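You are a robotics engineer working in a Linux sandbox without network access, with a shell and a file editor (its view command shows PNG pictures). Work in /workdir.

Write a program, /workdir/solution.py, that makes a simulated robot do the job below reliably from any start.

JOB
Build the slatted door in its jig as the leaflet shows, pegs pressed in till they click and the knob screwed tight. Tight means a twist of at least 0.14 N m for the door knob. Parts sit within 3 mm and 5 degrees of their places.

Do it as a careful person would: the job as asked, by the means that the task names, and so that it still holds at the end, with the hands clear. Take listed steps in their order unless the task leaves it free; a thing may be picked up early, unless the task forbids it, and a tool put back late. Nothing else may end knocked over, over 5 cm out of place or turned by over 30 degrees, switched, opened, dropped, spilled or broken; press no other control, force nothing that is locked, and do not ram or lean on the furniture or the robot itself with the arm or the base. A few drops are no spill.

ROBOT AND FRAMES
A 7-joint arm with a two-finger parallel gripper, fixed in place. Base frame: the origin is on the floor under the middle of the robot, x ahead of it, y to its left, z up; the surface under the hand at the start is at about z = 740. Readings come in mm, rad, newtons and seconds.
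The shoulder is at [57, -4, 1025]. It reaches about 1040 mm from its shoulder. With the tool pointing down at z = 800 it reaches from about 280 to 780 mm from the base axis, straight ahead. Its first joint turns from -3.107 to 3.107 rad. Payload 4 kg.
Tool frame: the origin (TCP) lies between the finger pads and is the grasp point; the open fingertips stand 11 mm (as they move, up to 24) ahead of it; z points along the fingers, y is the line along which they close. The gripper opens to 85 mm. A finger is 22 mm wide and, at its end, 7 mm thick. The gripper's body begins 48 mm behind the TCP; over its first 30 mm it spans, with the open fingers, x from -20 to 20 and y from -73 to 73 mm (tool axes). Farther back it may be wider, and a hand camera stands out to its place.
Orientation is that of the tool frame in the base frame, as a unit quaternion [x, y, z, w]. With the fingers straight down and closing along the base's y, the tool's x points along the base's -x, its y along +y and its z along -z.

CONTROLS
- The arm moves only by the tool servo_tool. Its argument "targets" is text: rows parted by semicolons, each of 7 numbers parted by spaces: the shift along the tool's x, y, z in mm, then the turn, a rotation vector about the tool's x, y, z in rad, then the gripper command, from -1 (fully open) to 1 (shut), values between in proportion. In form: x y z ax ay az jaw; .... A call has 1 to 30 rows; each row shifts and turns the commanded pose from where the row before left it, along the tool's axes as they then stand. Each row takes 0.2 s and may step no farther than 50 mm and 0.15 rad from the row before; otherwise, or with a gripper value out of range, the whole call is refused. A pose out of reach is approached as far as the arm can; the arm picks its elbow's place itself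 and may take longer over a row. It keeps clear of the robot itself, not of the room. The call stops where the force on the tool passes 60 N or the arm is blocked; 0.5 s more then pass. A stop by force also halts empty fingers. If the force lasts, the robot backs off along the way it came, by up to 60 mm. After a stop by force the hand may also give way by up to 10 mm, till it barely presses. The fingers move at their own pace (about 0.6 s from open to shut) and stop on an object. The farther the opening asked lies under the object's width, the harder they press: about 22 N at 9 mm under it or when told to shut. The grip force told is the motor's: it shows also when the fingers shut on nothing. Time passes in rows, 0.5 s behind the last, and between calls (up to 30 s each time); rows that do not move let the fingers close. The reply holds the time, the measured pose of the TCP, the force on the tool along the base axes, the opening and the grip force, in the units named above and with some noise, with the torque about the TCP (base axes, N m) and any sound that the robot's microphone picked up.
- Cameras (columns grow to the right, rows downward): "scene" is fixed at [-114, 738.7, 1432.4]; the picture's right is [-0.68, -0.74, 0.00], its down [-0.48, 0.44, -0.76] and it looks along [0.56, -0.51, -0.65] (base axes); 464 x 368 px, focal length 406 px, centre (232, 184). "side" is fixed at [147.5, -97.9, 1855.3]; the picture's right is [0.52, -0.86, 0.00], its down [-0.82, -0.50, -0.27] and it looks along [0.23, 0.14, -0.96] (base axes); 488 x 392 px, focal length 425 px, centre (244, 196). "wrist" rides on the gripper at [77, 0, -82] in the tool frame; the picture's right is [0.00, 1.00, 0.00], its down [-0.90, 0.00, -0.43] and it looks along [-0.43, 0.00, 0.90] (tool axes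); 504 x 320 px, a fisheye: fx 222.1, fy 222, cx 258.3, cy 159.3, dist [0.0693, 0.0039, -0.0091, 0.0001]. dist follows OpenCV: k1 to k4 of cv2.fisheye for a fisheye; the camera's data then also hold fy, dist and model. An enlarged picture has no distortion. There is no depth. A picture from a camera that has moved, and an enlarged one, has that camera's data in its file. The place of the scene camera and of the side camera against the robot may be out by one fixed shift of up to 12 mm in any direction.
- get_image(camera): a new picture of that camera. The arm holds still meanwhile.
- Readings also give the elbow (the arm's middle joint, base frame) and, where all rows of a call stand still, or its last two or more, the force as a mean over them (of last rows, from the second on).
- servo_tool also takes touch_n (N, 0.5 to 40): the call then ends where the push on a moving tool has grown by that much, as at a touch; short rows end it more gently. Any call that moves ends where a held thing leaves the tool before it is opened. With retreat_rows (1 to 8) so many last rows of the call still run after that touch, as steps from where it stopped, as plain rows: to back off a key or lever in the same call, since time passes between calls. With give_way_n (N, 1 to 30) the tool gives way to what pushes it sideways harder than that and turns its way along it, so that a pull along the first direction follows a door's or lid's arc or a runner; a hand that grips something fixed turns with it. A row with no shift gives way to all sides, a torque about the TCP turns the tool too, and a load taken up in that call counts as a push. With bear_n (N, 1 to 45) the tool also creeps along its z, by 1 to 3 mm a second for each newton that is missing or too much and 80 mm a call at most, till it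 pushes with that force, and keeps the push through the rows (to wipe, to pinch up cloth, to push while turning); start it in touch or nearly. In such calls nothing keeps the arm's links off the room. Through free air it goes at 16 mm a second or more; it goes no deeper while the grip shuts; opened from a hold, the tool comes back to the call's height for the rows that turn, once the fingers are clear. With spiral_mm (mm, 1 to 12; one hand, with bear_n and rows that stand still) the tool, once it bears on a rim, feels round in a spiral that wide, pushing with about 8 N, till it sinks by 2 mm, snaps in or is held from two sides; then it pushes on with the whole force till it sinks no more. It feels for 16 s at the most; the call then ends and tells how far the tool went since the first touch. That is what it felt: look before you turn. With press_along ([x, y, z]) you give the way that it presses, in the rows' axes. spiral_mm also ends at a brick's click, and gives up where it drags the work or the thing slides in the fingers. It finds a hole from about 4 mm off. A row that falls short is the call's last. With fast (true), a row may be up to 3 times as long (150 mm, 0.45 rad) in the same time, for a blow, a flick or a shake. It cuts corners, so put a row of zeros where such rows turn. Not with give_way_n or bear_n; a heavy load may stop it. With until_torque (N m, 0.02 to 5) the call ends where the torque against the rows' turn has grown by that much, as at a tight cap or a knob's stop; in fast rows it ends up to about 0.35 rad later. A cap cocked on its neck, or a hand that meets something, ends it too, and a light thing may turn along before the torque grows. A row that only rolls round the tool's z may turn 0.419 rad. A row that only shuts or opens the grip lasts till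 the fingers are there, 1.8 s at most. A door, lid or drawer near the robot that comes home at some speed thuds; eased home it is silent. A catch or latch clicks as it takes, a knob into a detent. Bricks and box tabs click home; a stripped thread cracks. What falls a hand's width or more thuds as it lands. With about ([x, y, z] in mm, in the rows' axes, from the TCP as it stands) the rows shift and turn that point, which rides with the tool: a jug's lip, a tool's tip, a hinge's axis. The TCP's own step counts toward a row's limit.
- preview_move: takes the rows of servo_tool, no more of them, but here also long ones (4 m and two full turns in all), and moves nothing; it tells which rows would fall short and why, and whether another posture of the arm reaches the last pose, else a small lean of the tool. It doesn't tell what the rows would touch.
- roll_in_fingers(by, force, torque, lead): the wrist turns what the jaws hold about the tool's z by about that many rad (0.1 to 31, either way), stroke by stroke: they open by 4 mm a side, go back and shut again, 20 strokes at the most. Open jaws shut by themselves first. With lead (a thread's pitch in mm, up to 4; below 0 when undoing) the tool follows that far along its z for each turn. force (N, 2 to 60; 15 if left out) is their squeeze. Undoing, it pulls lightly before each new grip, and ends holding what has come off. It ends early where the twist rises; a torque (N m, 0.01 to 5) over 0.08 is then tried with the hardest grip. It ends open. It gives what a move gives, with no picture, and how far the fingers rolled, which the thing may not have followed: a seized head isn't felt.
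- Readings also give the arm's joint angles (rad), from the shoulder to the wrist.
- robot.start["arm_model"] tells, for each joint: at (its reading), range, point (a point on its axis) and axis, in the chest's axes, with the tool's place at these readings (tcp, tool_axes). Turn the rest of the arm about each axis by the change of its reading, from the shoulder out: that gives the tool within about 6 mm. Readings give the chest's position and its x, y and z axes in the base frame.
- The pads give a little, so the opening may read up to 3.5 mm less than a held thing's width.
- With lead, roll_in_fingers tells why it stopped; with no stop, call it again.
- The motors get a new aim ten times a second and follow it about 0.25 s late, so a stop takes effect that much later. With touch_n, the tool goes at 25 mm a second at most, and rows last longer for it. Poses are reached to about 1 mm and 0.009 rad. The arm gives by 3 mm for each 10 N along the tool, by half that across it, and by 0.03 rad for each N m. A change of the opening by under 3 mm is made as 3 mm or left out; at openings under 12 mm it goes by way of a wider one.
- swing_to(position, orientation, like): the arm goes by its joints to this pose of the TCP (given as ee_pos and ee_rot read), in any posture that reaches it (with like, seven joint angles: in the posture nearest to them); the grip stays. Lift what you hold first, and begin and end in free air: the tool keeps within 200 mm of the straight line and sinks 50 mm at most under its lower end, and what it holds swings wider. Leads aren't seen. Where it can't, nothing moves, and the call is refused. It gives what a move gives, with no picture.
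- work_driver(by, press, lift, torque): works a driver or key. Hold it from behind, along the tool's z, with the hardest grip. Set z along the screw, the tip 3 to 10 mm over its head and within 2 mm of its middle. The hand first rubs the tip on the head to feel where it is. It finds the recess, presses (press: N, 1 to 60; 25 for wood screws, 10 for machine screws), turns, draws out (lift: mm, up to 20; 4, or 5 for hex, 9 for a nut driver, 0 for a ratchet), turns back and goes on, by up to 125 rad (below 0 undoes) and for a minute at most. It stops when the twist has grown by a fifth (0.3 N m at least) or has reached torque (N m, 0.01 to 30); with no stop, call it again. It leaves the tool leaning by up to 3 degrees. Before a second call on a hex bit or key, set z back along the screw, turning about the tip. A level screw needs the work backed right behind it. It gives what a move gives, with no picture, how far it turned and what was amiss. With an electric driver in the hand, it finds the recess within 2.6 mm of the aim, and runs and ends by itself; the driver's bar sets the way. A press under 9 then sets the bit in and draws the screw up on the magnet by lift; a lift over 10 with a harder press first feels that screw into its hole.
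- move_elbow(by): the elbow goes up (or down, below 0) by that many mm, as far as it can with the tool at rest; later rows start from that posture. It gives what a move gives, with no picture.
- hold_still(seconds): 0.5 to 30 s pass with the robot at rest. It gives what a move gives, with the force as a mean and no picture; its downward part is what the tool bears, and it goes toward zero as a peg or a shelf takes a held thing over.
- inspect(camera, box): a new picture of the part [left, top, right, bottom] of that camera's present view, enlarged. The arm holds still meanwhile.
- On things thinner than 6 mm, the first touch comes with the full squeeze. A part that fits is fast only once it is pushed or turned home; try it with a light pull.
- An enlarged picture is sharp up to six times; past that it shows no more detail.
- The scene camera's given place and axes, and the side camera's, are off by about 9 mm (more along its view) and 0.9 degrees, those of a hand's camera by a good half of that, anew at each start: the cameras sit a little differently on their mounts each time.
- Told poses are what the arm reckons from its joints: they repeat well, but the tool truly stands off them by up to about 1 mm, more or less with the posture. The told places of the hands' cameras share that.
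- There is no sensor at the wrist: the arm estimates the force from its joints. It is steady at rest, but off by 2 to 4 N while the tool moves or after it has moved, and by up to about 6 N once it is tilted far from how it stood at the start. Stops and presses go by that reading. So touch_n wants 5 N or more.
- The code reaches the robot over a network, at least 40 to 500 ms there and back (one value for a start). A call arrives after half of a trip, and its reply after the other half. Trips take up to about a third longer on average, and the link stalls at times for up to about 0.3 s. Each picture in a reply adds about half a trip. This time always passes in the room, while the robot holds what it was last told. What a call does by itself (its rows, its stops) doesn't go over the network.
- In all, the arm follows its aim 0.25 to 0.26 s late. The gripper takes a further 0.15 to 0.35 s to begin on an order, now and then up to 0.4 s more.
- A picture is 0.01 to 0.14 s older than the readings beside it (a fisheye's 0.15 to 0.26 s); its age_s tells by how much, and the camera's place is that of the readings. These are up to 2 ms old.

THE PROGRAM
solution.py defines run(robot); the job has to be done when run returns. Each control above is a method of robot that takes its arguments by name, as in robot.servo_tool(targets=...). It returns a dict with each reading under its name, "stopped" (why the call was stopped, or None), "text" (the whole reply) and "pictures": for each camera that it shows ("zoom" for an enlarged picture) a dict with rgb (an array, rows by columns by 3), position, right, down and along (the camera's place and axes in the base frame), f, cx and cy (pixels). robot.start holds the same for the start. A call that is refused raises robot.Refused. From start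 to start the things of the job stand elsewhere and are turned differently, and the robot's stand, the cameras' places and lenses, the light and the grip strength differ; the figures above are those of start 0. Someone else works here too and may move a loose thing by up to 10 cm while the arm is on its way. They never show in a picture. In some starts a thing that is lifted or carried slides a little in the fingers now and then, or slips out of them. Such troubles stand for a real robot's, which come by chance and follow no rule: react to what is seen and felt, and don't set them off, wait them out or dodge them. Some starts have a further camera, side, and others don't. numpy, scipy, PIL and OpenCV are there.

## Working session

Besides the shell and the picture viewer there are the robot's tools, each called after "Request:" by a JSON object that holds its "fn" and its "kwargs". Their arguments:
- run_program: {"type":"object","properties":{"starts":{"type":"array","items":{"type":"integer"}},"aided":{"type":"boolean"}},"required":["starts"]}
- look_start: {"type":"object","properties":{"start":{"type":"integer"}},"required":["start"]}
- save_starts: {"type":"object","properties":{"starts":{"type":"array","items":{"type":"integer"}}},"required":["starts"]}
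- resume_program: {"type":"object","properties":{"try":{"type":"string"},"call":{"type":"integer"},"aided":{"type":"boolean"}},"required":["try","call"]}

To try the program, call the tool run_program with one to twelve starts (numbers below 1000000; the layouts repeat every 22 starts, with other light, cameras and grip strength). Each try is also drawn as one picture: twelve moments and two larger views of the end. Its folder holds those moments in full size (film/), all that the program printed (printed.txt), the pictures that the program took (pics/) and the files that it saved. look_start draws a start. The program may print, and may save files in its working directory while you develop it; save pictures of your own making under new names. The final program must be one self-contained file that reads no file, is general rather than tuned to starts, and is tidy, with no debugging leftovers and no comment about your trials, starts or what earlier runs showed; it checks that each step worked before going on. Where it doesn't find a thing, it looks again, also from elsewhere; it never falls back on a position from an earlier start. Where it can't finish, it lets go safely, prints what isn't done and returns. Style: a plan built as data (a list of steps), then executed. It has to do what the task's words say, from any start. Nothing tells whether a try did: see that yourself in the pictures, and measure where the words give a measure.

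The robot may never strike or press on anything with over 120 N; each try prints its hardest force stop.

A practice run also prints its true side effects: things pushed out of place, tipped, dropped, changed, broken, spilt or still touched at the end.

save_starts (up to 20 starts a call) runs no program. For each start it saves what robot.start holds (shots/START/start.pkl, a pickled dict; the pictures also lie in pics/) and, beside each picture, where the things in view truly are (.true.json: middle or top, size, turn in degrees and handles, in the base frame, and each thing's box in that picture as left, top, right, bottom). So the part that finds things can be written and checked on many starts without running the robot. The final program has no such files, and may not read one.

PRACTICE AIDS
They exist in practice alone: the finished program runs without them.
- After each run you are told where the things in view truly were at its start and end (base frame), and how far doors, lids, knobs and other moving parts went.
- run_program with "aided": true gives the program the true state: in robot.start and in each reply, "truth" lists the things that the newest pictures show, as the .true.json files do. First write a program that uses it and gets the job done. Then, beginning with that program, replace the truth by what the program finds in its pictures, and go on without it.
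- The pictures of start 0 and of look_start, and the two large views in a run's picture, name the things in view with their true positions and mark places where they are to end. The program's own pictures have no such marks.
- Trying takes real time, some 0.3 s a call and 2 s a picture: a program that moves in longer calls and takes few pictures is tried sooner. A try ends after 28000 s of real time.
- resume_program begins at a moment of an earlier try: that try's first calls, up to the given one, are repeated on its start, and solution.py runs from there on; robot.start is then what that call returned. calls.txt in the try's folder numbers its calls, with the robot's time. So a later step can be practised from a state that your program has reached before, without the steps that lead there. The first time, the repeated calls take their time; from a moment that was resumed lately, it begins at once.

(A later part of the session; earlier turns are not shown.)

```bash
cd /workdir; ls; ls dev dev/src; wc -l dev/src/*; cat dev/build.sh dev/final.sh
```

```text
__pycache__
dev
pics
runs
shots
solution.py
start0
v
dev:
build.sh
c_try.py
c_vision_020.py
cal0.npy
cal0.py
core.py
dd.py
debug_tail.py
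dims.py
e1.py
e2.py
e3.py
e4.py
e5.py
ends.py
fall0.pkl
fall1.pkl
final.sh
final_a.py
k1.py
k2.py
k3.py
k4.py
k5.py
k6.py
k7.py
k8.py
lib0.py
lint.py
m.py
mont.py
old_g_job.py
ortho.py
p1.py
p10.py
p2.py
p3.py
p4.py
p5.py
p6.py
p7.py
p8.py
p9.py
q1.py
q10.py
q11.py
q12.py
q2.py
q3.py
q4.py
q5.py
q6.py
q7.py
q8.py
q9.py
r1.py
r2.py
r3.py
r4.py
r5.py
s0.pkl
src
src_018
src_024
src_029
t1.py
t2.py
t3.py
t4.py
t_drop.py
t_flip.py
t_knob.py
t_land.py
t_peg.py
t_res.py
t_res2.py
t_run.py
t_short.py
t_spiral.py
t_survey.py
t_trouble.py
t_wind.py
u1.py
u2.py
u3.py
u4.py
u5.py
u6.py
u7.py
u8.py
u9.py
w1.py
w2.py
w3.py
w4.py
w5.py
w6.py
w7.py
w8.py
x_base.py
y1.py

dev/src:
a_geom.py
b_shapes.py
c_vision.py
d_find.py
e_arm.py
f_bench.py
g_grips.py
h_job.py
   91 dev/src/a_geom.py
  205 dev/src/b_shapes.py
  184 dev/src/c_vision.py
  226 dev/src/d_find.py
  203 dev/src/e_arm.py
  322 dev/src/f_bench.py
  213 dev/src/g_grips.py
  440 dev/src/h_job.py
 1884 total
#!/bin/sh
# build.sh [extra files appended]
cd /workdir && cat dev/src/[a-z]_*.py "$@" > solution.py && python3 -m py_compile solution.py && wc -l solution.py
#!/bin/sh
cd /workdir && cat dev/src/[a-z]_*.py | grep -v '^ *log(' | grep -v '# dev$' > solution.py && python3 -m py_compile solution.py && python3 dev/lint.py solution.py; wc -l solution.py
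```

```bash
cd /workdir; cat dev/src/h_job.py
```

```text
# ---------------------------------------------------------------- the job

NUDGES = [(0, 0), (0, 0), (1, 0.7), (-1, -0.7), (1, -0.7), (-1, 0.7)]
ATTEMPTS = 8
TOLERANCE = 3.0
DRAW_BACK = 45.0
KNOB_TORQUE, THREAD_PITCH = 0.2, 1.0


class Builder:
    """Carries out the steps of the plan."""

    def __init__(self, robot):
        self.robot, self.arm = robot, Arm(robot)
        self.bench = Bench(robot, self.arm)
        self.vacated, self.nudges = [], None
        self.choice = self.origin = None  # how the load was taken, and where it lay

    def seat(self, step):
        return self.bench.all(step.base, built=True)[0].pose @ step.place

    # -- taking a part

    def fetch(self, step):
        """Takes a part for the step; one that lies awkwardly is first pushed clear, or turned round on a free spot."""
        bench, seat = self.bench, self.seat(step)
        for _ in range(ATTEMPTS):
            if not bench.all(step.shape, built=False):
                bench.search(step.shape, self.arm.pose[:3, 3])
            loose = sorted(bench.all(step.shape, built=False), key=lambda body: np.hypot(*body.centre[:2]))
            if not any(self.take_one([body for body in loose if body.fallen == fallen], seat) for fallen in (True, False)):
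                raise Trouble("no such part can be reached" if loose else "no such part is to be seen")
            if bench.load:
                return
        raise Trouble("the part does not come to lie so that it can be taken")

    def take_one(self, bodies, seat):
        """Takes one of the bodies for the seat or else brings one into a better position; tells whether it could."""
        bench = self.bench
        for target, body in product((seat, None), bodies):
            choice = choose(body, target, bench.standing)
            if choice:
                self.grasp(body, target, choice)
                self.arm.line(frame(LOOK_HEIGHT * self.choice.away) @ self.arm.aim, 12)
                if target is None:
                    self.restage(seat)
                return True
        for body in bodies:
            ends = shove_for(body, bench.standing, bench.room)
            if ends:
                self.shove(body, *ends)
                return True
        return False

    def grasp(self, body, seat, choice):
        """Looks at the part from above its grip, goes down and closes the fingers on it."""
        bench, arm = self.bench, self.arm
        arm.set_jaw(max(60, choice.width + 20))
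        for _ in range(3):
            hover = frame(LOOK_HEIGHT * choice.away) @ choice.tool
            bench.travel(hover)
            if not bench.spot(body):
                raise Trouble("the part was not where it had been", body)
            choice = choose(body, seat, bench.standing, choice.tool)
            if choice is None:
                raise Trouble("the part has shifted out of reach")
            if alike(frame(LOOK_HEIGHT * choice.away) @ choice.tool, hover, 20, 0.2):
                break
        log("choice %.1f" % choice.merit, np.array([choice.width, choice.spare, choice.short]), "stance", stance(choice.tool), "q", posture(choice.tool))
        tool = bench.drift @ choice.tool
        above = frame((HANDLING[body.shape].bites[0] + 12) * choice.away) @ tool
        arm.set_jaw(choice.width + 2 * choice.spare)
        arm.move(straight(arm.aim, above, 14) + [above] * 2)
        if not arm.feel(tool, 5, 10) and apart(arm.pose, tool)[0] > 2.5:
            raise Trouble("the fingers met something", body)
        arm.grip(0)
        log("gripped", arm.opening, "err", mo(inverse(tool) @ arm.pose), arm.force)
        if not (holds(arm.opening, choice.width) if seat is not None else arm.opening > 3):
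            raise Trouble("the fingers did not close on the part", body)
        if body.shape in FRAME_PLACES and not body.fallen:
            self.vacated += list(carry(body.pose, [(x, 0, 0) for x in (-70, 0, 70)]))
        bench.load, self.choice, self.origin = body, choice._replace(tool=tool), body.pose
        body.pose = inverse(choice.tool) @ body.pose @ choice.twin
        body.held, body.width = True, choice.width if holds(arm.opening, choice.width) else arm.opening

    def put_back(self):
        """Sets the held part down where it was taken from."""
        body, choice = self.bench.load, self.choice
        self.bench.travel(frame(LOOK_HEIGHT * choice.away) @ choice.tool)
        self.arm.feel(choice.tool, 3, 20)
        self.let_go(choice.away, choice.spare)
        body.pose = self.origin

    def shove(self, body, first, last):
        """Pushes a part along with the shut fingers, and looks where it has gone."""
        bench, arm = self.bench, self.arm
        log("shove", first[:3, 3], last[:3, 3])
        arm.set_jaw(0)
        bench.travel(raised(first, LOOK_HEIGHT))
        arm.line(raised(first, 25), 12)
        if arm.feel(first, 5, 8) or apart(arm.pose, first)[0] < 2.5:
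            arm.feel(frame((last - first)[:3, 3]) @ arm.aim, 5, 10)
            body.pose = frame(np.r_[(arm.pose - first)[:2, 3], 0]) @ body.pose
        arm.line(frame(3 * unit((first - last)[:3, 3]) + 10 * UP) @ arm.aim, 8)
        arm.line(raised(arm.aim, LOOK_HEIGHT), 12)
        bench.lose(body)

    def restage(self, seat):
        """Lays the held part on a spot that the frame's parts have left, as near as may be to lying ready for the seat."""
        bench, body = self.bench, self.bench.load
        options = []
        for lean, roll in product(LEANS, (0,) if body.shape in HEADS else (0, -0.87, 0.87)):
            tilted = turn(x=roll) @ turn(y=lean) @ DOWN
            lying = tilted @ body.pose
            foot = np.r_[carry(lying, body.shape.middle)[:2], carry(lying, body.shape.corners)[:, 2].min()]
            slope = 0 if body.shape in HEADS else abs(lying[2, 0])
            options.append((awry(body.shape, lying) + 5 * slope + 0.1 * abs(lean) + 0.1 * abs(roll), frame(-foot) @ tilted))
        for _, tilted in sorted(options, key=lambda option: option[0])[:6]:
            tool = self.free_spot(tilted, seat)
            if tool is not None:
                break
        else:
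            raise Trouble("there is no spot to lay the part on")
        bench.travel(raised(tool, 30))
        self.arm.feel(raised(tool, -1.5), 3, 6)
        self.let_go(way_back(body.shape, tool), 4 if body.shape in HEADS else 2)
        bench.lose(body)

    def free_spot(self, tilted, seat):
        """The tool's pose, tilted so, that puts the load where it has most room and can be taken again; or None."""
        bench, body = self.bench, self.bench.load
        options = []
        for point, yaw in product(self.vacated, np.arange(8) * np.pi / 4):
            tool = flat(*point[:2], TABLE, yaw) @ tilted
            trial = Body(body.shape, tool @ body.pose)
            low = raised(tool, 5)
            way = [low, frame(DRAW_BACK * way_back(body.shape, tool)) @ low, raised(tool, LOOK_HEIGHT)]
            if min(map(leeway, way)) > 0.1 and not any(overlap(trial, thing) for thing in bench.standing):
                if clearance(way, body.width + 8, bench.standing) > 1:
                    room = clearance([raised(tool, 60)], body.width + 14, bench.standing, body, enough=70)
                    options.append((abs(stance(tool)[0] - 450) - 10 * room, trial, tool))
        options.sort(key=lambda option: option[0])
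        rated = [(0.0, tool) for _, _, tool in options[:1]]
        for _, trial, tool in options[:24] if options and awry(body.shape, options[0][1].pose) < 0.2 else ():
            choice = choose(trial, seat, bench.standing)
            log("stage", trial.centre, choice and choice.merit)
            rated.append((choice.merit if choice else 0.0, tool))
            if rated[-1][0] > 8.5:
                break
        return max(rated, key=lambda pair: pair[0], default=(0.0, None))[1]

    # -- putting it in

    def let_go(self, way_out, release):
        """Opens the fingers and draws them back; the part is taken to stay where it is."""
        bench, arm, body = self.bench, self.arm, self.bench.load
        arm.grip(max(arm.opening, body.width + 2 * release))
        body.pose, body.held, bench.load = inverse(bench.drift) @ arm.pose @ body.pose, False, None
        arm.line(frame(DRAW_BACK * way_out) @ arm.aim, 12)

    def load_view(self):
        body = self.bench.load
        return self.bench.close_up(carry(self.arm.pose, body.centre), 90) if body.shape in HEADS else self.bench.picture()

    def insert(self, step):
        """Leads the held part into its seat, as far as the fingers can go with it; if it won't go, it is set down."""
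        body = self.bench.load
        for _ in range(0 if self.choice.how is None else 1 if edge_on(body) else 4):
            if self.lead_in(step, next(self.nudges)):
                return
        self.choice = self.choice._replace(how=None)
        if body.shape is SLAT and not body.fallen:
            self.put_back()
        else:
            self.restage(self.seat(step))
        raise Trouble("the part did not go in as it was held")

    def lead_in(self, step, nudge):
        """One try at the way in; tells whether the seat has the part, and else draws it out again."""
        bench, arm, body, how = self.bench, self.arm, self.bench.load, self.choice.how
        bench.travel(self.seat(step) @ lead(body.shape, *how.way[0]) @ inverse(body.pose))
        view = self.load_view()
        bench.gauge_load(view)
        bench.gauge_door(bench.picture() if body.shape in HEADS else view)
        seat, hold = bench.drift @ self.seat(step), inverse(body.pose)
        way = [seat @ shift(*nudge) @ lead(body.shape, *point) @ hold for point in how.way[1:]]
        way.append(seat @ way_end(body.shape, how, self.choice.short - how.overrun) @ hold)
        arm.line(way[0], 8)
        arm.follow([pose for a, b in zip(way, way[1:]) for pose in straight(a, b, 1.8)], touch_n=how.guard)
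        log("down", arm.force, mo(inverse(seat) @ arm.pose @ body.pose), arm.stopped and arm.stopped[:60])
        if body.shape is KNOB and (inverse(seat) @ arm.pose @ body.pose)[2, 3] > how.caught - 1:
            arm.follow([arm.aim] * 3, bear_n=8, spiral_mm=3)
            log("spiral", arm.force, mo(inverse(seat) @ arm.pose @ body.pose))
        if not holds(arm.opening, body.width):
            raise Trouble("the part slipped out of the fingers")
        bench.gauge_load(self.load_view())
        corners, lying = body.shape.corners, inverse(seat) @ arm.pose @ body.pose
        proud = (carry(lying, corners) - corners)[:, 2].max()
        log("proud %.1f" % proud, "short", self.choice.short)
        if proud < (self.choice.short + 2.4 if edge_on(body) else how.caught):
            return True
        arm.line(frame((how.way[0][0] - lying[2, 3]) * seat[:3, 2]) @ arm.aim, 8)
        return False

    def lying_in(self, step, within):
        """A loose part that lies on the step's seat already, or None."""
        for body in self.bench.all(step.shape, built=False):
            error, pose = misplacement(body, self.seat(step))
            if error < within and not body.held:
                body.pose = pose
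                return body
        return None

    def bring_in(self, step, within):
        """Gets a part into the step's seat and lets it go, unless one lies there."""
        body = self.lying_in(step, within)
        if body:
            self.arm.set_jaw(WIDE_OPEN)
            self.bench.travel(overlooking(body.centre, 0))
            return body
        if not self.bench.load:
            self.fetch(step)
        body = self.bench.load
        self.insert(step)
        way_out = self.seat(step)[:3, 2]
        if self.choice.how is BY_THE_EDGES:
            way_out = 0.15 * way_out - self.arm.aim[:3, 2]
        self.let_go(way_out, self.choice.how.release)
        return body

    def misfit(self, step, body):
        """Looks at a part that was let go; returns how far it lies off its seat."""
        bench, seat = self.bench, self.seat(step)
        if body.shape is SLAT:
            bench.travel(flat(*seat[:3, 3] + 85 * UP, heading(self.arm.aim @ DOWN)) @ DOWN)
        self.arm.grip(WIDE_OPEN)
        view = bench.picture()
        bench.gauge_door(view)
        score, pose = in_seat([view], body.shape, seat, [thing for thing in bench.things if thing is not body])
        log("check", view.n, "%.2f" % score, mo(inverse(seat) @ pose))
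        if score < 0.62:
            return np.inf
        body.pose = pose
        return misplacement(body, seat)[0]

    def press(self, step, offset, depth, force):
        """Aims the shut fingertips so deep past a point of the seat; returns how far short of the point they stop."""
        bench, arm = self.bench, self.arm
        point, others = carry(self.seat(step), offset), [thing for thing in bench.standing if thing.shape is not step.shape]
        out = self.seat(step)[:3, 2]
        tools = [frame(point + tip_length(0) * UP, (turn(z=yaw) @ DOWN)[:3, :3]) for yaw in ANY_TURN]
        tool = max(tools, key=lambda tool: min(leeway(tool), 0.5) - 0.2 * apart(tool, arm.aim)[1]
                   + clearance([frame(by * out) @ tool for by in (3, 15, 40)], 0, others, enough=10) / 10)
        arm.set_jaw(0)
        bench.travel(frame(35 * out) @ tool)
        bench.gauge_door(bench.picture())
        tool = bench.drift @ frame(carry(self.seat(step), offset) - point) @ tool
        arm.feel(frame(-depth * out) @ tool, 2.0, force)
        short = (arm.pose - tool)[:3, 3] @ out
        log("press", arm.force, (arm.pose - tool)[:3, 3], arm.stopped and arm.stopped[:40])
        arm.line(raised(arm.aim, 35), 12)
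        return short

    def tighten(self, seat):
        """Turns the held knob, squaring the hand up between spells, until a further try no longer turns it."""
        arm, knob = self.arm, self.arm.pose @ self.bench.load.pose
        lowest = arm.pose[2, 3] - (knob - self.bench.drift @ seat)[2, 3]
        height = arm.pose[2, 3]
        for _ in range(7):
            reply = self.robot.roll_in_fingers(by=31, lead=THREAD_PITCH, torque=KNOB_TORQUE)
            arm.read(reply)
            arm.aim, rolled, met = arm.pose, reply["fingers rolled"], "torque asked for" in (arm.stopped or "")
            log("roll", mo(inverse(self.bench.drift @ seat) @ arm.pose @ self.bench.load.pose), arm.stopped, arm.joints)
            if met and rolled < 1.5:
                return True
            height = max(lowest, height - THREAD_PITCH * rolled / (2 * np.pi))
            arm.set_jaw(max(arm.opening, HEADS[KNOB][1] + 12))
            arm.line(flat(*knob[:2, 3], height, heading(arm.pose @ DOWN)) @ DOWN, 4)
        return False

    def verified(self, step, body, misfit, within):
        """The part that lies in the step's seat; if the first look did not show it there, it is searched for."""
        log("misfit %.1f" % misfit)
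        if misfit > within:
            self.bench.lose(body)
            body = self.lying_in(step, within)
            if not body:
                raise Trouble("the part is not in its place")
        return body

    # -- the kinds of step

    def look(self, step):
        self.bench.survey()

    def lay(self, step):
        """Lays a stile or rail in the jig."""
        body = self.bring_in(step, TOLERANCE)
        body = self.verified(step, body, self.misfit(step, body), TOLERANCE)
        body.settle(body.pose)

    def drive(self, step):
        """Sets a peg in its hole and presses it till it clicks."""
        within = HANDLING[PEG].caught + 2
        body = self.bring_in(step, within)
        body = self.verified(step, body, self.misfit(step, body), within)
        self.arm.heard = ""
        for depth in (16, 23):
            short = self.press(step, (0, 0, PEG.high[2]), depth, 40)
            if "snap" in self.arm.heard:
                break
        if not -4 < short < (2.5 if "snap" in self.arm.heard else 1.0):
            raise Trouble("the peg did not click home", body)
        body.settle(self.seat(step))

    def join(self, step):
        self.bench.join_frame()

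    def slot(self, step):
        """Puts a slat in its grooves, and pushes it down them if it sticks."""
        body = self.bring_in(step, TOLERANCE)
        misfit = self.misfit(step, body)
        if TOLERANCE < misfit < HANDLING[SLAT].caught - 4:
            self.press(step, (0, 0, SLAT.high[2] + 2), 5, 8)
            misfit = self.misfit(step, body)
        body = self.verified(step, body, misfit, TOLERANCE)
        body.settle(body.pose)

    def pin(self, step):
        """Lays a strip over its pins and presses it down on both."""
        within = HANDLING[STRIP].caught + 1
        body = self.bring_in(step, within)
        body = self.verified(step, body, self.misfit(step, body), within)
        shorts = [self.press(step, (x, 0, STRIP.high[2]), 9, 25) for x in (-PIN_X, PIN_X)]
        if not -3.5 < min(shorts) <= max(shorts) < 1.0:
            raise Trouble("the strip is not down on the stile", body)
        body.settle(self.seat(step))

    def screw(self, step):
        """Sets the knob on its stud, turns it until it is tight and feels that it is down on the stile."""
        bench, seat = self.bench, self.seat(step)
        body = self.lying_in(step, HANDLING[KNOB].caught)
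        if body:
            choice = choose(body, seat, bench.standing)
            if not choice:
                raise Trouble("the knob cannot be gripped on its stud", body)
            self.grasp(body, seat, choice)
        else:
            if not bench.load:
                self.fetch(step)
            body = bench.load
            self.insert(step)
        tight = self.tighten(seat)
        self.let_go(UP, 7)
        if not tight or not -3 < self.press(step, (0, 0, KNOB.high[2]), 3, 6) < 2:
            raise Trouble("the knob did not come tight", body)
        body.settle(seat)

    # -- carrying on after trouble

    def recover(self, doubted):
        """Brings the hand back into free air, and searches for a part that is in doubt or no longer held."""
        bench, arm = self.bench, self.arm
        arm.follow([arm.aim] * 2)
        lost = bench.load if bench.load and not holds(arm.opening, bench.load.width) else None
        if lost or not bench.load:
            arm.grip(min(max(arm.opening, lost.width if lost else 0) + 8, WIDE_OPEN))
        if lost:
            lost.pose, lost.held, bench.load = arm.pose @ lost.pose, False, None
        height = TABLE + 120 - arm.pose[2, 3]
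        if height > 1:
            back = frame(-min(height, 20) * arm.aim[:3, 2]) @ arm.aim
            arm.follow(straight(arm.aim, back, 10) + straight(back, raised(back, height), 10))
        arm.lift_elbow()
        if doubted and doubted.fallen:
            bench.phantoms.append(doubted.pose)
        if lost or doubted:
            bench.lose(lost or doubted)

    def carry_out(self, step):
        """Tries a step until it has worked; tells whether it has."""
        doubted, self.nudges = None, cycle(NUDGES)
        self.bench.awaited = {step.shape: self.seat(step)} if step.shape else {}
        for attempt in range(ATTEMPTS):
            try:
                if attempt:
                    self.recover(doubted)
                step.action(self, step)
                return True
            except (Trouble, self.robot.Refused, ValueError) as trouble:
                print(f"{step.name}: {trouble}")
                doubted = getattr(trouble, "doubted", None)
        return False

    def withdraw(self):
        """Puts down what the hand holds, and takes the hand away from the work."""
        bench, arm = self.bench, self.arm
        try:
            if bench.load and holds(arm.opening, bench.load.width):
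                self.put_back()
            arm.set_jaw(WIDE_OPEN)
            bench.travel(lookout(0, *NEAR))
        except (Trouble, self.robot.Refused) as trouble:
            print(f"taking the hand away: {trouble}")


def holds(opening, width):
    return -3.8 < opening - width < 1.5


def slat_place(k):
    return shift(MIDDLE_X + k * SLAT_PITCH, 0, SLAT_Z) @ turn(y=np.pi / 2 - SLANT) @ turn(z=-np.pi / 2)


# Each part goes to a place in the frame of its base; the place's z is the way by which it comes in.
Step = namedtuple("Step", "name action shape base place", defaults=(None, None, None))
PLAN = [
    Step("find the jig and the parts", Builder.look),
    Step("lay the knob stile", Builder.lay, KNOB_STILE, JIG, FRAME_PLACES[KNOB_STILE]),
    Step("lay the hinge stile", Builder.lay, HINGE_STILE, JIG, FRAME_PLACES[HINGE_STILE]),
    Step("lay the narrow rail", Builder.lay, NARROW_RAIL, JIG, FRAME_PLACES[NARROW_RAIL]),
    Step("lay the wide rail", Builder.lay, WIDE_RAIL, JIG, FRAME_PLACES[WIDE_RAIL]),
    *[Step(f"press in peg {n}", Builder.drive, PEG, rail, shift(x, 0, THICKNESS + 4))
      for n, (rail, x) in enumerate(product((NARROW_RAIL, WIDE_RAIL), (-STILE_Y, STILE_Y)), 1)],
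    Step("take the frame as one piece", Builder.join),
    *[Step(f"put in slat {k + 4}", Builder.slot, SLAT, FRAME, slat_place(k)) for k in range(-3, 4)],
    Step("pin on the hinge side's cover strip", Builder.pin, STRIP, FRAME, shift(MIDDLE_X, STILE_Y - PIN_Y, THICKNESS)),
    Step("pin on the knob side's cover strip", Builder.pin, STRIP, FRAME, shift(MIDDLE_X, PIN_Y - STILE_Y, THICKNESS)),
    Step("screw on the knob", Builder.screw, KNOB, FRAME, shift(MIDDLE_X, STUD_Y - STILE_Y, THICKNESS)),
]


def run(robot):
    cv2.setNumThreads(1)
    builder = Builder(robot)
    left = list(PLAN)
    while left and builder.carry_out(left[0]):
        left.pop(0)
    builder.withdraw()
    print("Not done: " + "; ".join(step.name for step in left) if left else "The door is built.")
```

```bash
cd /workdir; cat dev/src/g_grips.py; cat dev/src/f_bench.py
```

```text
# ---------------------------------------------------------------- grips and ways in

# bites: how much of a part's height the pads may cover; offsets: of the grip along the part;
# twins: turns that leave the part the same; way: its way in, as height over the seat, shift along x and y, pitch
# and roll, so that it meets one edge after another; shorts: heights over the seat at which it may be let go;
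# caught: the height under which the seat has hold of it; guard: the force that ends the way;
# play: how freely it can lie in the seat; release: how far each finger opens to let it go;
# overrun: how far past its short it is led, if it touches nothing.
Handling = namedtuple("Handling", "bites offsets twins way shorts caught guard play release overrun",
                      defaults=((3, 3, 4, 0.05, 0.05, 0.05), 4.0, 0.0))
END_FOR_END, ALL_ROUND = [turn(z=angle) for angle in HALF_TURNS], [turn(z=angle) for angle in ANY_TURN]


def either_face(shape):
    return [frame(shape.middle) @ turn(x=roll) @ twin @ frame(-shape.middle) for roll in HALF_TURNS for twin in END_FOR_END]


def stile_handling(inward):
    way = [(34, 0, 0, 0), (18, -1.5, 2 * inward, 0.025), (10.5, -1.5, 2 * inward, 0.025), (10.5, 1.2, 2 * inward, 0.025),
           (6.5, 1.0, 2 * inward, 0), (5, 0, 0, 0)]
    return Handling((15, 10), (-2, -20, 18, -42, 36), [np.eye(4)], way, (0,), 4, 20, overrun=2)


RAIL_WAY = [(48, 0, 0, 0), (23, -1.5, 1.5, 0.04), (15, -1.5, 1.5, 0.04), (15, 1.2, 1.5, 0.04), (12.3, 1.0, 1.5, 0),
            (12.3, 0, -0.2, 0)]
RAIL_HANDLING = Handling((15, 10), (0, -22, 22, -40, 40), END_FOR_END, RAIL_WAY, (0,), 4, 20, overrun=2)
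SLAT_WAY = [(60, 0, 0, 0), (50, -2, 1, 0.1), (33, -2, 1, 0.1), (32, 0.4, 1, 0.1), (26.5, 0.9, 1, 0.03), (24.5, 0.3, 0.7, 0)]
HANDLING = {
    KNOB_STILE: stile_handling(1),
    HINGE_STILE: stile_handling(-1),
    NARROW_RAIL: RAIL_HANDLING,
    WIDE_RAIL: RAIL_HANDLING,
    PEG: Handling((12,), (0,), ALL_ROUND, [(42, 0, 0, 0), (30, 0, 0, 0)], (12, 15), 19.5, 10, (1, 1, 4, 0.06, 0.06, 0.001)),
    SLAT: Handling((11, 8, 5), (0, -15, 15, -32, 32, -46, 46, -60, 60), either_face(SLAT), SLAT_WAY,
                   (3, 7, 11, 15, 19, 23.5), 27, 15, (0.5, 0.3, 4, 0.015, 0.05, 0.003)),
    STRIP: Handling((8,), (0, -22, 22, -40, 40), either_face(STRIP), [(28, 0, 0, 0), (13, 0, 0, 0)], (0,), 6, 10, overrun=2),
    KNOB: Handling((11,), (0,), ALL_ROUND, [(28, 0, 0, 0), (15, 0, 0, 0)], (3,), 8, 8, (1, 1, 4, 0.03, 0.03, 0.001)),
}
# A slat that lay flat is held by its edges.  It goes in until the lower finger touches, and slides on by its weight.
BY_THE_EDGES = HANDLING[SLAT]._replace(way=[(z, x, 1.5 * y, pitch, -0.08) for z, x, y, pitch in SLAT_WAY],
                                       shorts=(31,), release=2.2, overrun=9)
HEADS = {PEG: (0.0, 17.6, 7.55), KNOB: (20.5, 30.0, 6.5)}  # height, width and how far the pads reach under the middle
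LOOK_HEIGHT = 55.0
LEANS = np.arange(-6, 7) * 0.16
ROLLS = (0.0, 0.07)  # how far a grip on a part at the end of the arm's reach may lean across it
# give: how the part turns in its own frame as the pads close on it.
Grip = namedtuple("Grip", "cost tool width away give", defaults=(np.eye(4),))
Choice = namedtuple("Choice", "merit tool width away spare twin how short")


def lead(shape, short, x=0.0, y=0.0, pitch=0.0, roll=0.0):
    """A point of a part's way in, as its pose in the frame of its seat."""
    return shift(x, y, short + shape.low[2]) @ turn(y=pitch) @ turn(x=roll) @ shift(z=-shape.low[2])


def way_end(shape, how, short):
    return lead(shape, short) if how is not BY_THE_EDGES else lead(shape, short, *how.way[-1][1:])


def pinch(point, yaw, lean, width, bite):
    """The tool's pose that has the pads' lowest corner at the point's level and their touching part over it."""
    axes = (turn(z=yaw) @ turn(y=lean) @ DOWN)[:3, :3]
    pad = box(np.linspace(-11, 11, 12), (0,), tip_length(width) - np.arange(36)) @ axes.T
    lowest = pad[:, 2].min()
    touching = pad[pad[:, 2] < lowest + bite].mean(0)
    return frame(point - np.r_[touching[:2], lowest], axes)


def bar_grips(body):
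    """Grips across a long part, on whichever face it lies."""
    how, outward = HANDLING[body.shape], body.centre - SHOULDER
    for face, roll in product([turn(x=quarter * np.pi / 2) for quarter in range(4)], ROLLS):
        base, corners = body.pose @ face, carry(inverse(face), np.vstack(body.shape.pieces))
        if base[2, 2] < 0.55 or roll and np.hypot(*outward[:2]) < 700:
            continue
        (_, near, foot), (_, far, top) = corners.min(0), corners.max(0)
        side = np.sign(outward[:2] @ base[:2, 1])
        edge = shift(0, near if side > 0 else far, top - 4)
        give = face @ edge @ turn(x=side * roll) @ inverse(edge)
        for yaw, offset, bite, lean in product(HALF_TURNS, how.offsets, {min(b, top - foot - 1) for b in how.bites}, LEANS):
            tool = body.pose @ give @ pinch(np.array([offset, (near + far) / 2, top - bite]), yaw, lean, far - near, bite)
            cost = 4 * abs(lean) + abs(offset) / 25 + 0.4 * (how.bites[0] - bite) + 90 * roll
            yield Grip(cost, tool, far - near, base[:3, 2], give @ inverse(face))


def head_grips(body):
    """Grips across the head of a peg or the knob, leaning toward its axis."""
    (height, width, depth), axis = HEADS[body.shape], body.pose[:3, 2]
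    point = carry(body.pose, (0, 0, height)) - depth * UP
    yaws = ANY_TURN if abs(axis[2]) > 0.98 else np.arctan2(axis[1], axis[0]) + np.array(HALF_TURNS)
    for yaw, lean in product(yaws, LEANS):
        tool = pinch(point, yaw, lean, width, HANDLING[body.shape].bites[0])
        slant = np.arccos(np.clip(-tool[:3, 2] @ axis, -1, 1))
        yield Grip(4 * max(0, slant - 0.65) + 4 * max(0, abs(lean) - 0.75) + 0.3 * abs(lean), tool, width, UP)


def rough_grips(body):
    """Grips from any side: good enough to move a peg or the knob to a better spot."""
    corners, axis = carry(body.pose, body.shape.corners), body.pose[:3, 2]
    middle = carry(body.pose, (0, 0, body.shape.corners[:, 2].mean() / (2 if body.shape is PEG else 1)))
    for skew, offset, lean in product(np.arange(24) * np.pi / 12, (0, -6, 6), LEANS[::2]):
        yaw = np.arctan2(axis[1], axis[0]) + skew
        axes = turn(z=yaw)[:3, :3]
        across = (corners - middle) @ axes[:, 1]
        point = middle + axes @ (offset, (across.min() + across.max()) / 2, 0)
        floor = corners[:, 2].min() + 1.8 - 2 * min(abs(lean), 0.7)  # the pads' corners are rounded off
        tool = pinch(np.r_[point[:2], max(floor, middle[2] - 9)], yaw, lean, np.ptp(across), 7)
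        cost = 2 * abs(lean) + abs(offset) / 4 + 2 * abs(np.sin(2 * skew)) + 12 * (body.shape is KNOB)
        yield Grip(cost, tool, np.ptp(across), UP)


def choose(body, seat, things, near=None):
    """The best grip on the body with which it can be put on the seat (if one is given), or None."""
    others = [thing for thing in things if thing is not body]
    grips = list(head_grips(body) if body.shape in HEADS else bar_grips(body))
    if body.shape in HEADS and seat is None:
        grips += rough_grips(body)
    if near is not None:
        grips = [grip._replace(cost=grip.cost - 2 * alike(near, grip.tool, 12, 0.12)) for grip in grips]
    best = None
    for cost, tool, width, away, give in sorted(grips, key=lambda grip: grip.cost):
        if best and best.merit >= 5.2 + 4.5 * (seat is not None) - cost:
            break
        way = [frame(by * away) @ tool for by in (0, 10, 25, LOOK_HEIGHT)]
        ease = min(leeway(way[0]), leeway(way[-1]))
        if ease < 0:
            continue
        gap, spare = max((min(clearance(way, width + 2 * spare, others, enough=5), spare,
                              5 * clearance(way[:1], width + 2 * spare, [body], enough=5)), spare) for spare in (2.5, 4, 7))
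        for twin in [give @ twin for twin in HANDLING[body.shape].twins] if gap > 0.5 else ():
            hold = inverse(body.pose @ twin) @ tool
            merit, how, short = (0.0, None, 0.0) if seat is None else placing(body.shape, hold, width, seat, others)
            merit += min(gap, 3) + spare / 10 + 5 * min(ease, 0.3) - cost
            if short is not None and (best is None or merit > best.merit):
                best = Choice(merit, tool, width, away, spare, twin, how, short)
    return best


def placing(shape, hold, width, seat, others):
    """The merit (4.5 at most) of putting a part on the seat with the tool at hold in its frame, how, and where to let go."""
    by_edges = shape is SLAT and hold[1, 2] > 0.9
    how = BY_THE_EDGES if by_edges else HANDLING[shape]
    if by_edges or hold[2, 2] < (-0.999 if shape is KNOB else -0.56):
        ease = min(leeway(seat @ way_end(shape, how, by) @ hold) for by in (how.shorts[0], how.way[0][0]))
        for number, short in enumerate(how.shorts if ease > 0 else ()):
            way = [seat @ way_end(shape, how, by) @ hold for by in (short, short + 8, how.way[0][0])]
            gap = min(clearance(way, width + 2 * how.release, others, enough=4), clearance(way[:1], width, others, enough=4))
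            if gap > 1.0:
                return min(gap, 3) / 2 + 7.5 * min(ease, 0.4) - 0.3 * number, how, short
    return 0.0, None, None


def shove_for(body, things, room):
    """The first and last pose of the shut fingers that push a part to where it can be gripped, or None."""
    others, corners = [thing for thing in things if thing is not body], carry(body.pose, body.shape.corners)
    angles = ANY_TURN if body.shape in HEADS else heading(body.pose) + np.array(HALF_TURNS)
    for distance, angle in product((30, 60, 100, 150), angles):
        way = np.array([np.cos(angle), np.sin(angle), 0])
        stages = [Body(body.shape, frame(by * way) @ body.pose) for by in np.linspace(0, distance, 6)[1:]]
        on_table = (room[:, :2] @ stages[-1].centre[:2] + room[:, 2] < -15).all()
        if not on_table or any(overlap(stage, thing) for stage in stages for thing in others):
            continue
        rear = corners[corners @ way < (corners @ way).min() + 8]
        point, bearing = np.r_[rear.mean(0)[:2], rear[:, 2].min() + 1.8], bearing_of(body.centre)
        for lean, spin in product((0, 0.2, 0.45), np.arange(4) * np.pi / 2):
            tips = flat(0, 0, 11 * lean, bearing) @ turn(y=-lean) @ turn(z=angle + spin - bearing) @ DOWN
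            tool = tips @ shift(z=-tip_length(0))
            line = [frame(point + by * way) @ tool for by in np.linspace(-21 - 55 * lean, distance - 9, 8)]
            poses = [raised(line[0], by) for by in (15, 30, LOOK_HEIGHT)] + line + [raised(line[-1], LOOK_HEIGHT)]
            reached = min(map(leeway, poses)) > 0
            if reached and min(clearance(poses, 0, others, enough=5), clearance(poses[:4], 0, [body])) > 0.5:
                if choose(stages[-1], None, others):
                    return line[0], line[-1]
                break
    return None


def awry(shape, pose):
    """By what angle a part in this pose is off a way of lying in which it can be taken for its seat."""
    if shape in HEADS:
        return abs(np.arccos(pose[2, 2].clip(-1, 1)) - np.arccos(shape.rest[2, 2]))
    upright = abs(pose[2, 1:3]).max() if shape is SLAT else abs(pose[2, 2]) if shape is STRIP else pose[2, 2]
    return np.arccos(np.clip(upright, -1, 1))


def way_back(shape, tool):
    """How the hand leaves a part laid on the table: fingers one over the other go back level, and so tip it over."""
    if shape in HEADS:
        return UP
    return -unit(tool[:3, 2] * (1, 1, 0.12 if abs(tool[2, 1]) > 0.5 else 1))


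def in_seat(views, shape, seat, others):
    """How well the views bear out a part that lies in the seat or on its way down into it, and its pose."""
    how, rated = HANDLING[shape], []
    for short in np.arange(0, how.caught, 4):
        body = Body(shape, seat @ shift(z=short), how.play, guide=seat[:3, :3])
        body.tone = ANY_TONE if shape in HEADS else shape.tone
        fit(views, [body], others, (3, 1.5, 0.8))
        rated.append((standing(views, body, others, 0.8) - 0.05 * (short > 0), body.pose))
    return max(rated, key=lambda pair: pair[0])


def misplacement(body, seat):
    """How far the body's corners lie from the seat, for the best of its twins; and that twin's pose."""
    corners = body.shape.corners
    poses = [body.pose @ twin for twin in HANDLING[body.shape].twins]
    if body.shape in HEADS:
        corners, poses = corners * UP, [body.pose]
    errors = [np.linalg.norm(carry(pose, corners) - carry(seat, corners), axis=1).max() for pose in poses]
    return min(errors), poses[np.argmin(errors)]


# ---------------------------------------------------------------- what is where

STOCK = [JIG, LEAFLET, BLOCK, KNOB_STILE, HINGE_STILE, NARROW_RAIL, WIDE_RAIL, STRIP, STRIP] + [SLAT] * 7
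SMALL_STOCK = [PEG] * 4 + [KNOB]
SLIDES = [shift(x, 0, z) @ turn(y=pitch) for x, z, pitch in (
    (0, 0, 0), (0, 5, 0), (0, 12, 0), (0, 0, 0.15), (0, 0, -0.15), (7, 0, 0), (-7, 0, 0), (0, 0, 0.3), (0, 0, -0.3))]
SURVEY_BOX, NEAR_BOX = [110, 0, 406, 290], [98, 0, 418, 320]
BEARINGS = np.linspace(1.35, -1.35, 6)
FAR, NEAR = (500, 1100, -0.44), (420, 1020, 0.0)  # the reach, height and lean from which the table is looked over
HAUNTS = [carry(flat(*SHOULDER[:2], TABLE, bearing), (reach, 0, 0))
          for reach, count in ((370, 7), (630, 11)) for bearing in np.linspace(-1.65, 1.65, count)]


def lookout(bearing, reach, height, lean):
    return from_stance([reach, bearing, height, 0, lean, np.pi])


def overlooking(point, spin):
    """The tool's pose, spun from its usual heading, in which the camera looks straight down on the point."""
    return flat(*point[:2], TABLE + 250, bearing_of(point) + np.pi + spin) @ DOWN @ turn(y=0.44) @ shift(-34, 0, 0)


def viewpoints(point, mount, things):
    """Up to three poses of the tool, far apart, in which the camera looks at the point from above."""
    options, poses = [], []
    for tilt, side, spin in product((0.42, 0.21, 0.63), ANY_TURN, (0, -0.8, 0.8)):
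        axes = turn(z=bearing_of(point) + side) @ turn(y=tilt) @ turn(z=spin - side - np.pi / 2) @ turn(x=np.pi)
        pose = frame(point) @ axes @ shift(0, 45, -290) @ inverse(mount)
        joints = posture(pose)
        if leeway(pose) > 0.1:
            options.append((min(leeway(pose), 0.4) + min(joints[1], 0.4) - 0.15 * abs(joints[6]) - abs(tilt - 0.42), pose))
    for _, pose in sorted(options, key=lambda option: -option[0]):
        wide = all(np.linalg.norm((pose @ mount - other @ mount)[:2, 3]) > 150 for other in poses)
        if wide and len(poses) < 3 and clearance([pose], WIDE_OPEN, things) > 20:
            poses.append(pose)
    return sorted(poses, key=lambda pose: posture(pose)[6])


def edge_on(load):
    """Whether the load is a slat held by its faces, of which the camera sees too little to tell how it has slid."""
    return load.shape is SLAT and abs(load.pose[1, 1]) > 0.9


class Bench:
    """The things on the table as the wrist camera has shown them."""

    def __init__(self, robot, arm):
        self.robot, self.arm, self.things, self.load = robot, arm, [], None
        self.fisheye = robot.start["pictures"]["wrist"]
        self.told_mount = inverse(arm.pose) @ self.camera_pose(self.fisheye)
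        self.lens = Lens(self.told_mount)
        self.drift, self.room = np.eye(4), None
        self.awaited = {}  # the seat that is being filled, under its part's shape
        self.phantoms = []  # poses in which a fallen part seemed to lie, but did not
        self.lenience = 0.0  # grows with each fruitless look for a part

    @staticmethod
    def camera_pose(picture):
        axes = np.array([picture[name] for name in ("right", "down", "along")]).T
        return frame(picture["position"], Rotation.from_matrix(axes).as_matrix())

    def all(self, shape, built=None):
        return [thing for thing in self.things if thing.shape is shape and built in (None, thing.built)]

    @property
    def jig(self):
        return self.all(JIG)[0]

    @property
    def standing(self):
        return [thing for thing in self.things if not thing.held]

    def picture(self, region=NEAR_BOX):
        picture = self.robot.inspect(camera="wrist", box=region)["pictures"]["zoom"]
        tool = frame(self.arm.pose[:3, 3], (self.camera_pose(picture) @ inverse(self.told_mount))[:3, :3])
        opening = self.load.width if self.load else self.arm.opening
        return View(picture, tool, Body(hand_shape(round(opening, 1)), np.eye(4), FIXED, held=True), self.lens)

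    def close_up(self, point, size):
        """A picture of so many mm round a point."""
        seen = carry(inverse(self.arm.pose @ self.lens.mount), point)
        angle = np.arctan2(np.hypot(*seen[:2]), seen[2])
        angle *= 1 + sum(k * angle ** (2 * n + 2) for n, k in enumerate(self.fisheye["dist"]))
        pixel = unit(seen[:2]) * angle * self.fisheye["f"] + (self.fisheye["cx"], self.fisheye["cy"])
        half = min(size / 2 / np.linalg.norm(seen) * self.fisheye["f"], 150)
        pixel = pixel.clip(half, np.array(self.fisheye["rgb"].shape[1::-1]) - half)
        return self.picture([int(v) for v in (*(pixel - half), *(pixel + half))])

    def travel(self, goal):
        arm = self.arm
        opening = self.load.width if self.load else max(arm.opening, WIDE_OPEN * (1 - arm.jaw) / 2)
        if arm.wound_up:
            log("unwind", arm.joints, posture(arm.pose))
            aloft = lookout(bearing_of(arm.aim[:3, 3]), 450, 1120, 0)
            arm.follow(plan_way(arm.aim, aloft, opening, self.standing, self.load))
            arm.swing(aloft)
        arm.journey(plan_way(arm.aim, goal, opening, self.standing, self.load))

    def overview(self, poses):
        """Pictures of the table from those poses of the tool."""
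        views = []
        for pose in poses:
            self.travel(pose)
            views.append(self.picture(SURVEY_BOX))
        return views

    def lookouts(self, stand):
        """Poses that overlook the table from one end to the other, beginning on the side where the hand is."""
        return [lookout(bearing, *stand) for bearing in BEARINGS * (1 if self.arm.pose[1, 3] > 0 else -1)]

    def look_round(self, point):
        """Pictures of the place round a point, from several sides."""
        reach = np.clip(np.hypot(*(point - SHOULDER)[:2]), 290, 720)
        point = carry(flat(*SHOULDER[:2], TABLE + 25, bearing_of(point)), (reach, 0, 0))
        views = []
        for pose in viewpoints(point, self.lens.mount, self.standing):
            try:
                self.travel(pose)
            except Trouble:
                if self.arm.stopped:
                    raise
            if alike(self.arm.pose, pose, 80, 0.3):
                views.append(self.close_up(point, 340))
        return views

    def calibrate(self, views, reaches):
        """Fits the camera's place on the tool, together with the fingers and the things."""
        for view in views:
            view.hand = views[0].hand
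        fit(views, [*self.things, views[0].hand], reaches=reaches, calibrate=True)

    def find_fingers(self, views):
        """Finds the camera's place on the tool from the fingers alone, setting out from ever farther guesses."""
        rated = []
        for guess in sorted(box(*[np.linspace(-11, 11, 5)] * 2, np.linspace(-16, 16, 5)), key=np.linalg.norm):
            self.lens.mount, views[0].hand.pose = self.told_mount @ frame(guess), np.eye(4)
            self.calibrate(views, (12, 8, 4, 2, 1))
            rated.append((np.mean([view.agreement(view.hand, ())[0] for view in views]), self.lens.mount))
            if rated[-1][0] > 0.88:
                break
        share, self.lens.mount = max(rated, key=lambda pair: pair[0])
        log("fingers", len(rated), share, mo(inverse(self.told_mount) @ self.lens.mount))
        if share < 0.7:
            raise Trouble("the fingers are not to be made out")

    def survey(self):
        """Looks over the whole table, calibrates the camera and finds the things."""
        arm, self.things = self.arm, []
        arm.line(shift(z=max(0.0, 1130 - arm.pose[2, 3])) @ arm.aim, 30)
        poses = self.lookouts(FAR)
        arm.swing(raised(poses[0], 30))
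        views = self.overview(poses)
        self.find_fingers(views)
        self.things = find(views, STOCK, [], 2.5)
        self.calibrate(views, (6, 3, 1.5, 1))
        self.complete(views)
        if self.missing():
            views += self.overview(self.lookouts(NEAR))
            self.complete(views)
        if not self.all(JIG):
            raise Trouble("the jig is not to be seen")
        self.orient_jig(views)
        spins = (-np.pi / 2, np.pi / 2)[::1 if arm.pose[1, 3] < 0 else -1]
        views += self.overview([overlooking(self.jig.centre, spin) for spin in spins])
        self.calibrate(views, (3, 1.5, 1))
        self.complete(views)
        self.jig.pose = flat(*self.jig.pose[:2, 3], TABLE + JIG_FLOOR, heading(self.jig.pose))
        self.jig.built = True
        self.room = ConvexHull(np.vstack([carry(thing.pose, thing.shape.corners)[:, :2] for thing in self.things])).equations

    def missing(self, stock=STOCK + SMALL_STOCK):
        framed = FRAME_PLACES if self.all(FRAME) else ()
        return [shape for shape in dict.fromkeys(stock) if shape not in framed
                for _ in range(stock.count(shape) - len(self.all(shape)))]

    def complete(self, views, least=0.6):
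        """Adds the things that are still missing, where the views show them at rest."""
        for stock in (STOCK, SMALL_STOCK):
            self.things += find(views, self.missing(stock), self.things, least=least)
        slats = self.all(SLAT, built=False)
        if len(slats) == 7 and not self.all(RACK):
            middle = np.mean([slat.centre for slat in slats], axis=0)
            self.things.append(Body(RACK, flat(*middle[:2], TABLE, heading(slats[0].pose) + np.pi / 2)))

    def gather(self, views):
        """Adds the parts that are still missing, however they lie, from views far apart."""
        for shape in dict.fromkeys(self.missing()) if len(views) > 1 else ():
            while shape in HANDLING and shape in self.missing():
                pose = self.whereabouts(views, shape)
                if pose is None:
                    break
                body = Body(shape, pose, STRAYED)
                body.fallen, body.tone = True, ANY_TONE if shape in HEADS else shape.tone
                self.things.append(body)

    def whereabouts(self, views, shape):
        """The pose of one more part of this shape, in its seat or anywhere else in the views; or None."""
        if shape in self.awaited:
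            score, pose = in_seat(views, shape, self.awaited[shape], self.things)
            log("seated", NAMES[shape], "%.2f" % score, mo(inverse(self.awaited[shape]) @ pose))
            if score > 0.7 and not any(alike(pose, thing.pose, 12, np.inf) for thing in self.all(shape)):
                return pose
        rated = [(score - 0.15 * sum(alike(body.pose, pose, 12, np.inf) for pose in self.phantoms), body)
                 for score, body in find_fallen(views, shape, self.things)]
        log("fallen", NAMES[shape], [v.n for v in views], *["%.2f %s up %s" % (r, b.centre, b.pose[2, :3]) for r, b in sorted(rated, key=lambda p: -p[0])[:2]])
        score, body = max(rated, key=lambda pair: pair[0], default=(0.0, None))
        if score + self.lenience < (0.68 if shape in HEADS else 0.75):
            return None
        if shape is KNOB and body.pose[2, 2] > 0.994:
            body.pose = frame(body.centre - shape.middle)
        height = carry(body.pose, shape.corners)[:, 2].min() - TABLE
        return raised(body.pose, -height if abs(height) < 2.5 else 0)

    def search(self, shape, point):
        """Looks for a missing part round the point, then over the whole table, and then from near everywhere."""
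        self.arm.set_jaw(WIDE_OPEN)
        wanted = len(self.all(shape)) + 1
        haunts = [haunt for haunt in HAUNTS if (self.room[:, :2] @ haunt[:2] + self.room[:, 2] < 120).all()]
        for place in (point, None, *sorted(haunts, key=lambda haunt: np.linalg.norm(haunt - point))):
            views = self.overview(self.lookouts(FAR)) if place is None else self.look_round(place)
            if place is not None:
                self.gather(views)
            before = len(self.things)
            for body in [thing for thing in self.things if not thing.built and thing.shape is not RACK]:
                self.confirm(views, body)
            shifted = len(self.things) < before
            self.complete(views, 0.85)
            if place is not None and shifted:
                self.gather(views)
            log("search", [v.n for v in views], "missing", [NAMES[s] for s in self.missing()])
            if len(self.all(shape)) >= wanted:
                self.lenience = 0.0
                return
            self.lenience = min(self.lenience + 0.03, 0.15)

    def lose(self, body):
        """Forgets where a part is, and searches for it."""
        point = carry(body.at(self.arm.pose), body.shape.middle)
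        self.things.remove(body)
        self.load = None
        self.search(body.shape, point)

    def confirm(self, views, body):
        """Follows a loose thing that has shifted a little, and forgets one that the views contradict."""
        trial, others = body.double(), [thing for thing in self.things if thing is not body]
        if sum(view.agreement(trial, others)[1] > 0.6 * fully_seen(body.shape) for view in views) > 1:
            fit(views, [trial], others, (4, 2, 1))
            shares, counts = np.array([view.agreement(trial, others, 1.0) for view in views]).T
            log("confirm", NAMES[body.shape], shares, counts, mo(inverse(body.pose) @ trial.pose))
            if shares @ counts > 0.55 * counts.sum():
                body.pose = trial.pose
            else:
                self.things.remove(body)

    def orient_jig(self, views):
        """Turns the jig's frame so that the red fence is on its knob side."""
        def redness(y):
            points = carry(self.jig.pose, [(x, y, FENCE) for x in np.linspace(-135, 135, 28)])
            values = []
            for view in views:
                pixels = view.pixels(points)
                columns, rows = pixels[view.inside(pixels)].astype(int).T
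                values += list(view.toned(WALNUT)[rows, columns])
            return np.percentile(values or [0], 75)

        if redness(120) > redness(-120):
            self.jig.pose = self.jig.pose @ turn(z=np.pi)

    def join_frame(self):
        """From now on the stiles and rails are taken as one rigid thing."""
        self.things = [thing for thing in self.things if thing.shape not in FRAME_PLACES]
        self.things.append(Body(FRAME, None))
        self.things[-1].settle(self.jig.pose)

    def spot(self, body):
        """Looks at a loose part from near; tells whether it lies about where it was."""
        view = self.close_up(body.centre, 2 * body.shape.radius + 70)
        trial = body.double()
        others = [thing for thing in self.things if thing is not body]
        fit([view], [trial], others, (5, 2.5, 1.2, 0.7))
        share = view.agreement(trial, others)[0]
        log("spot", NAMES[body.shape], view.n, "%.2f/%d" % view.agreement(trial, others), mo(inverse(body.pose) @ trial.pose))
        if share < (0.35 if body.fallen and alike(trial.pose, body.pose, 2.5, 0.15) else 0.6):
            found = [] if body.fallen else find([view], [body.shape], others, least=0.8)
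            if not found:
                return False
            trial = found[0]
        body.pose, self.drift = trial.pose, view.told @ inverse(view.tool)
        return True

    def gauge_door(self, view):
        """Fits the door's frame to the view, and notes how the arm's reckoning differs from the bench's here."""
        parts = [part for shape in (FRAME, *FRAME_PLACES) for part in self.all(shape, built=True)]
        before = [p.pose for p in parts]  # dev
        fit([view], parts, self.things, (4, 2, 1, 0.6))
        self.drift = view.told @ inverse(view.tool)
        log("door", view.n, "drift", mo(inverse(view.tool) @ view.told), *["%s %.2f/%d %s" % (NAMES[p.shape][:4], *view.agreement(p, self.things), (inverse(b) @ p.pose)[:3, 3]) for p, b in zip(parts, before) if view.agreement(p, self.things)[1]])

    def gauge_load(self, view):
        """Finds how the held part sits between the pads; that it has slid or swivelled has to show clearly."""
        body = self.load
        others = [thing for thing in self.things if thing is not body]
        pads = shift(z=tip_length(body.width) - 6)

        def tried(slid, play, reaches):
            trial = Body(body.shape, pads @ slid @ inverse(pads) @ body.pose, play, held=True)
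            trial.tone = ANY_TONE if body.shape in HEADS else body.tone
            fit([view], [trial], others, reaches)
            return view.agreement(trial, others, 0.5)[0], trial.pose

        share, pose = tried(np.eye(4), GRIPPED, (2, 1.2, 0.8))
        best = max(share + 0.08, 0.6 if body.shape in HEADS else 0.8)
        shares = [share]  # dev
        for slid in () if edge_on(body) else SLIDES:
            share, other = tried(slid, SLID, (5, 2.5, 1.2, 0.8)) if best < 0.9 else (0.0, None)
            shares.append(share)  # dev
            if share > best:
                best, pose = share, other
        log("held", view.n, np.array([x for x in shares if x]), mo(inverse(pads) @ pose @ inverse(body.pose) @ pads))
        body.pose = pose
```

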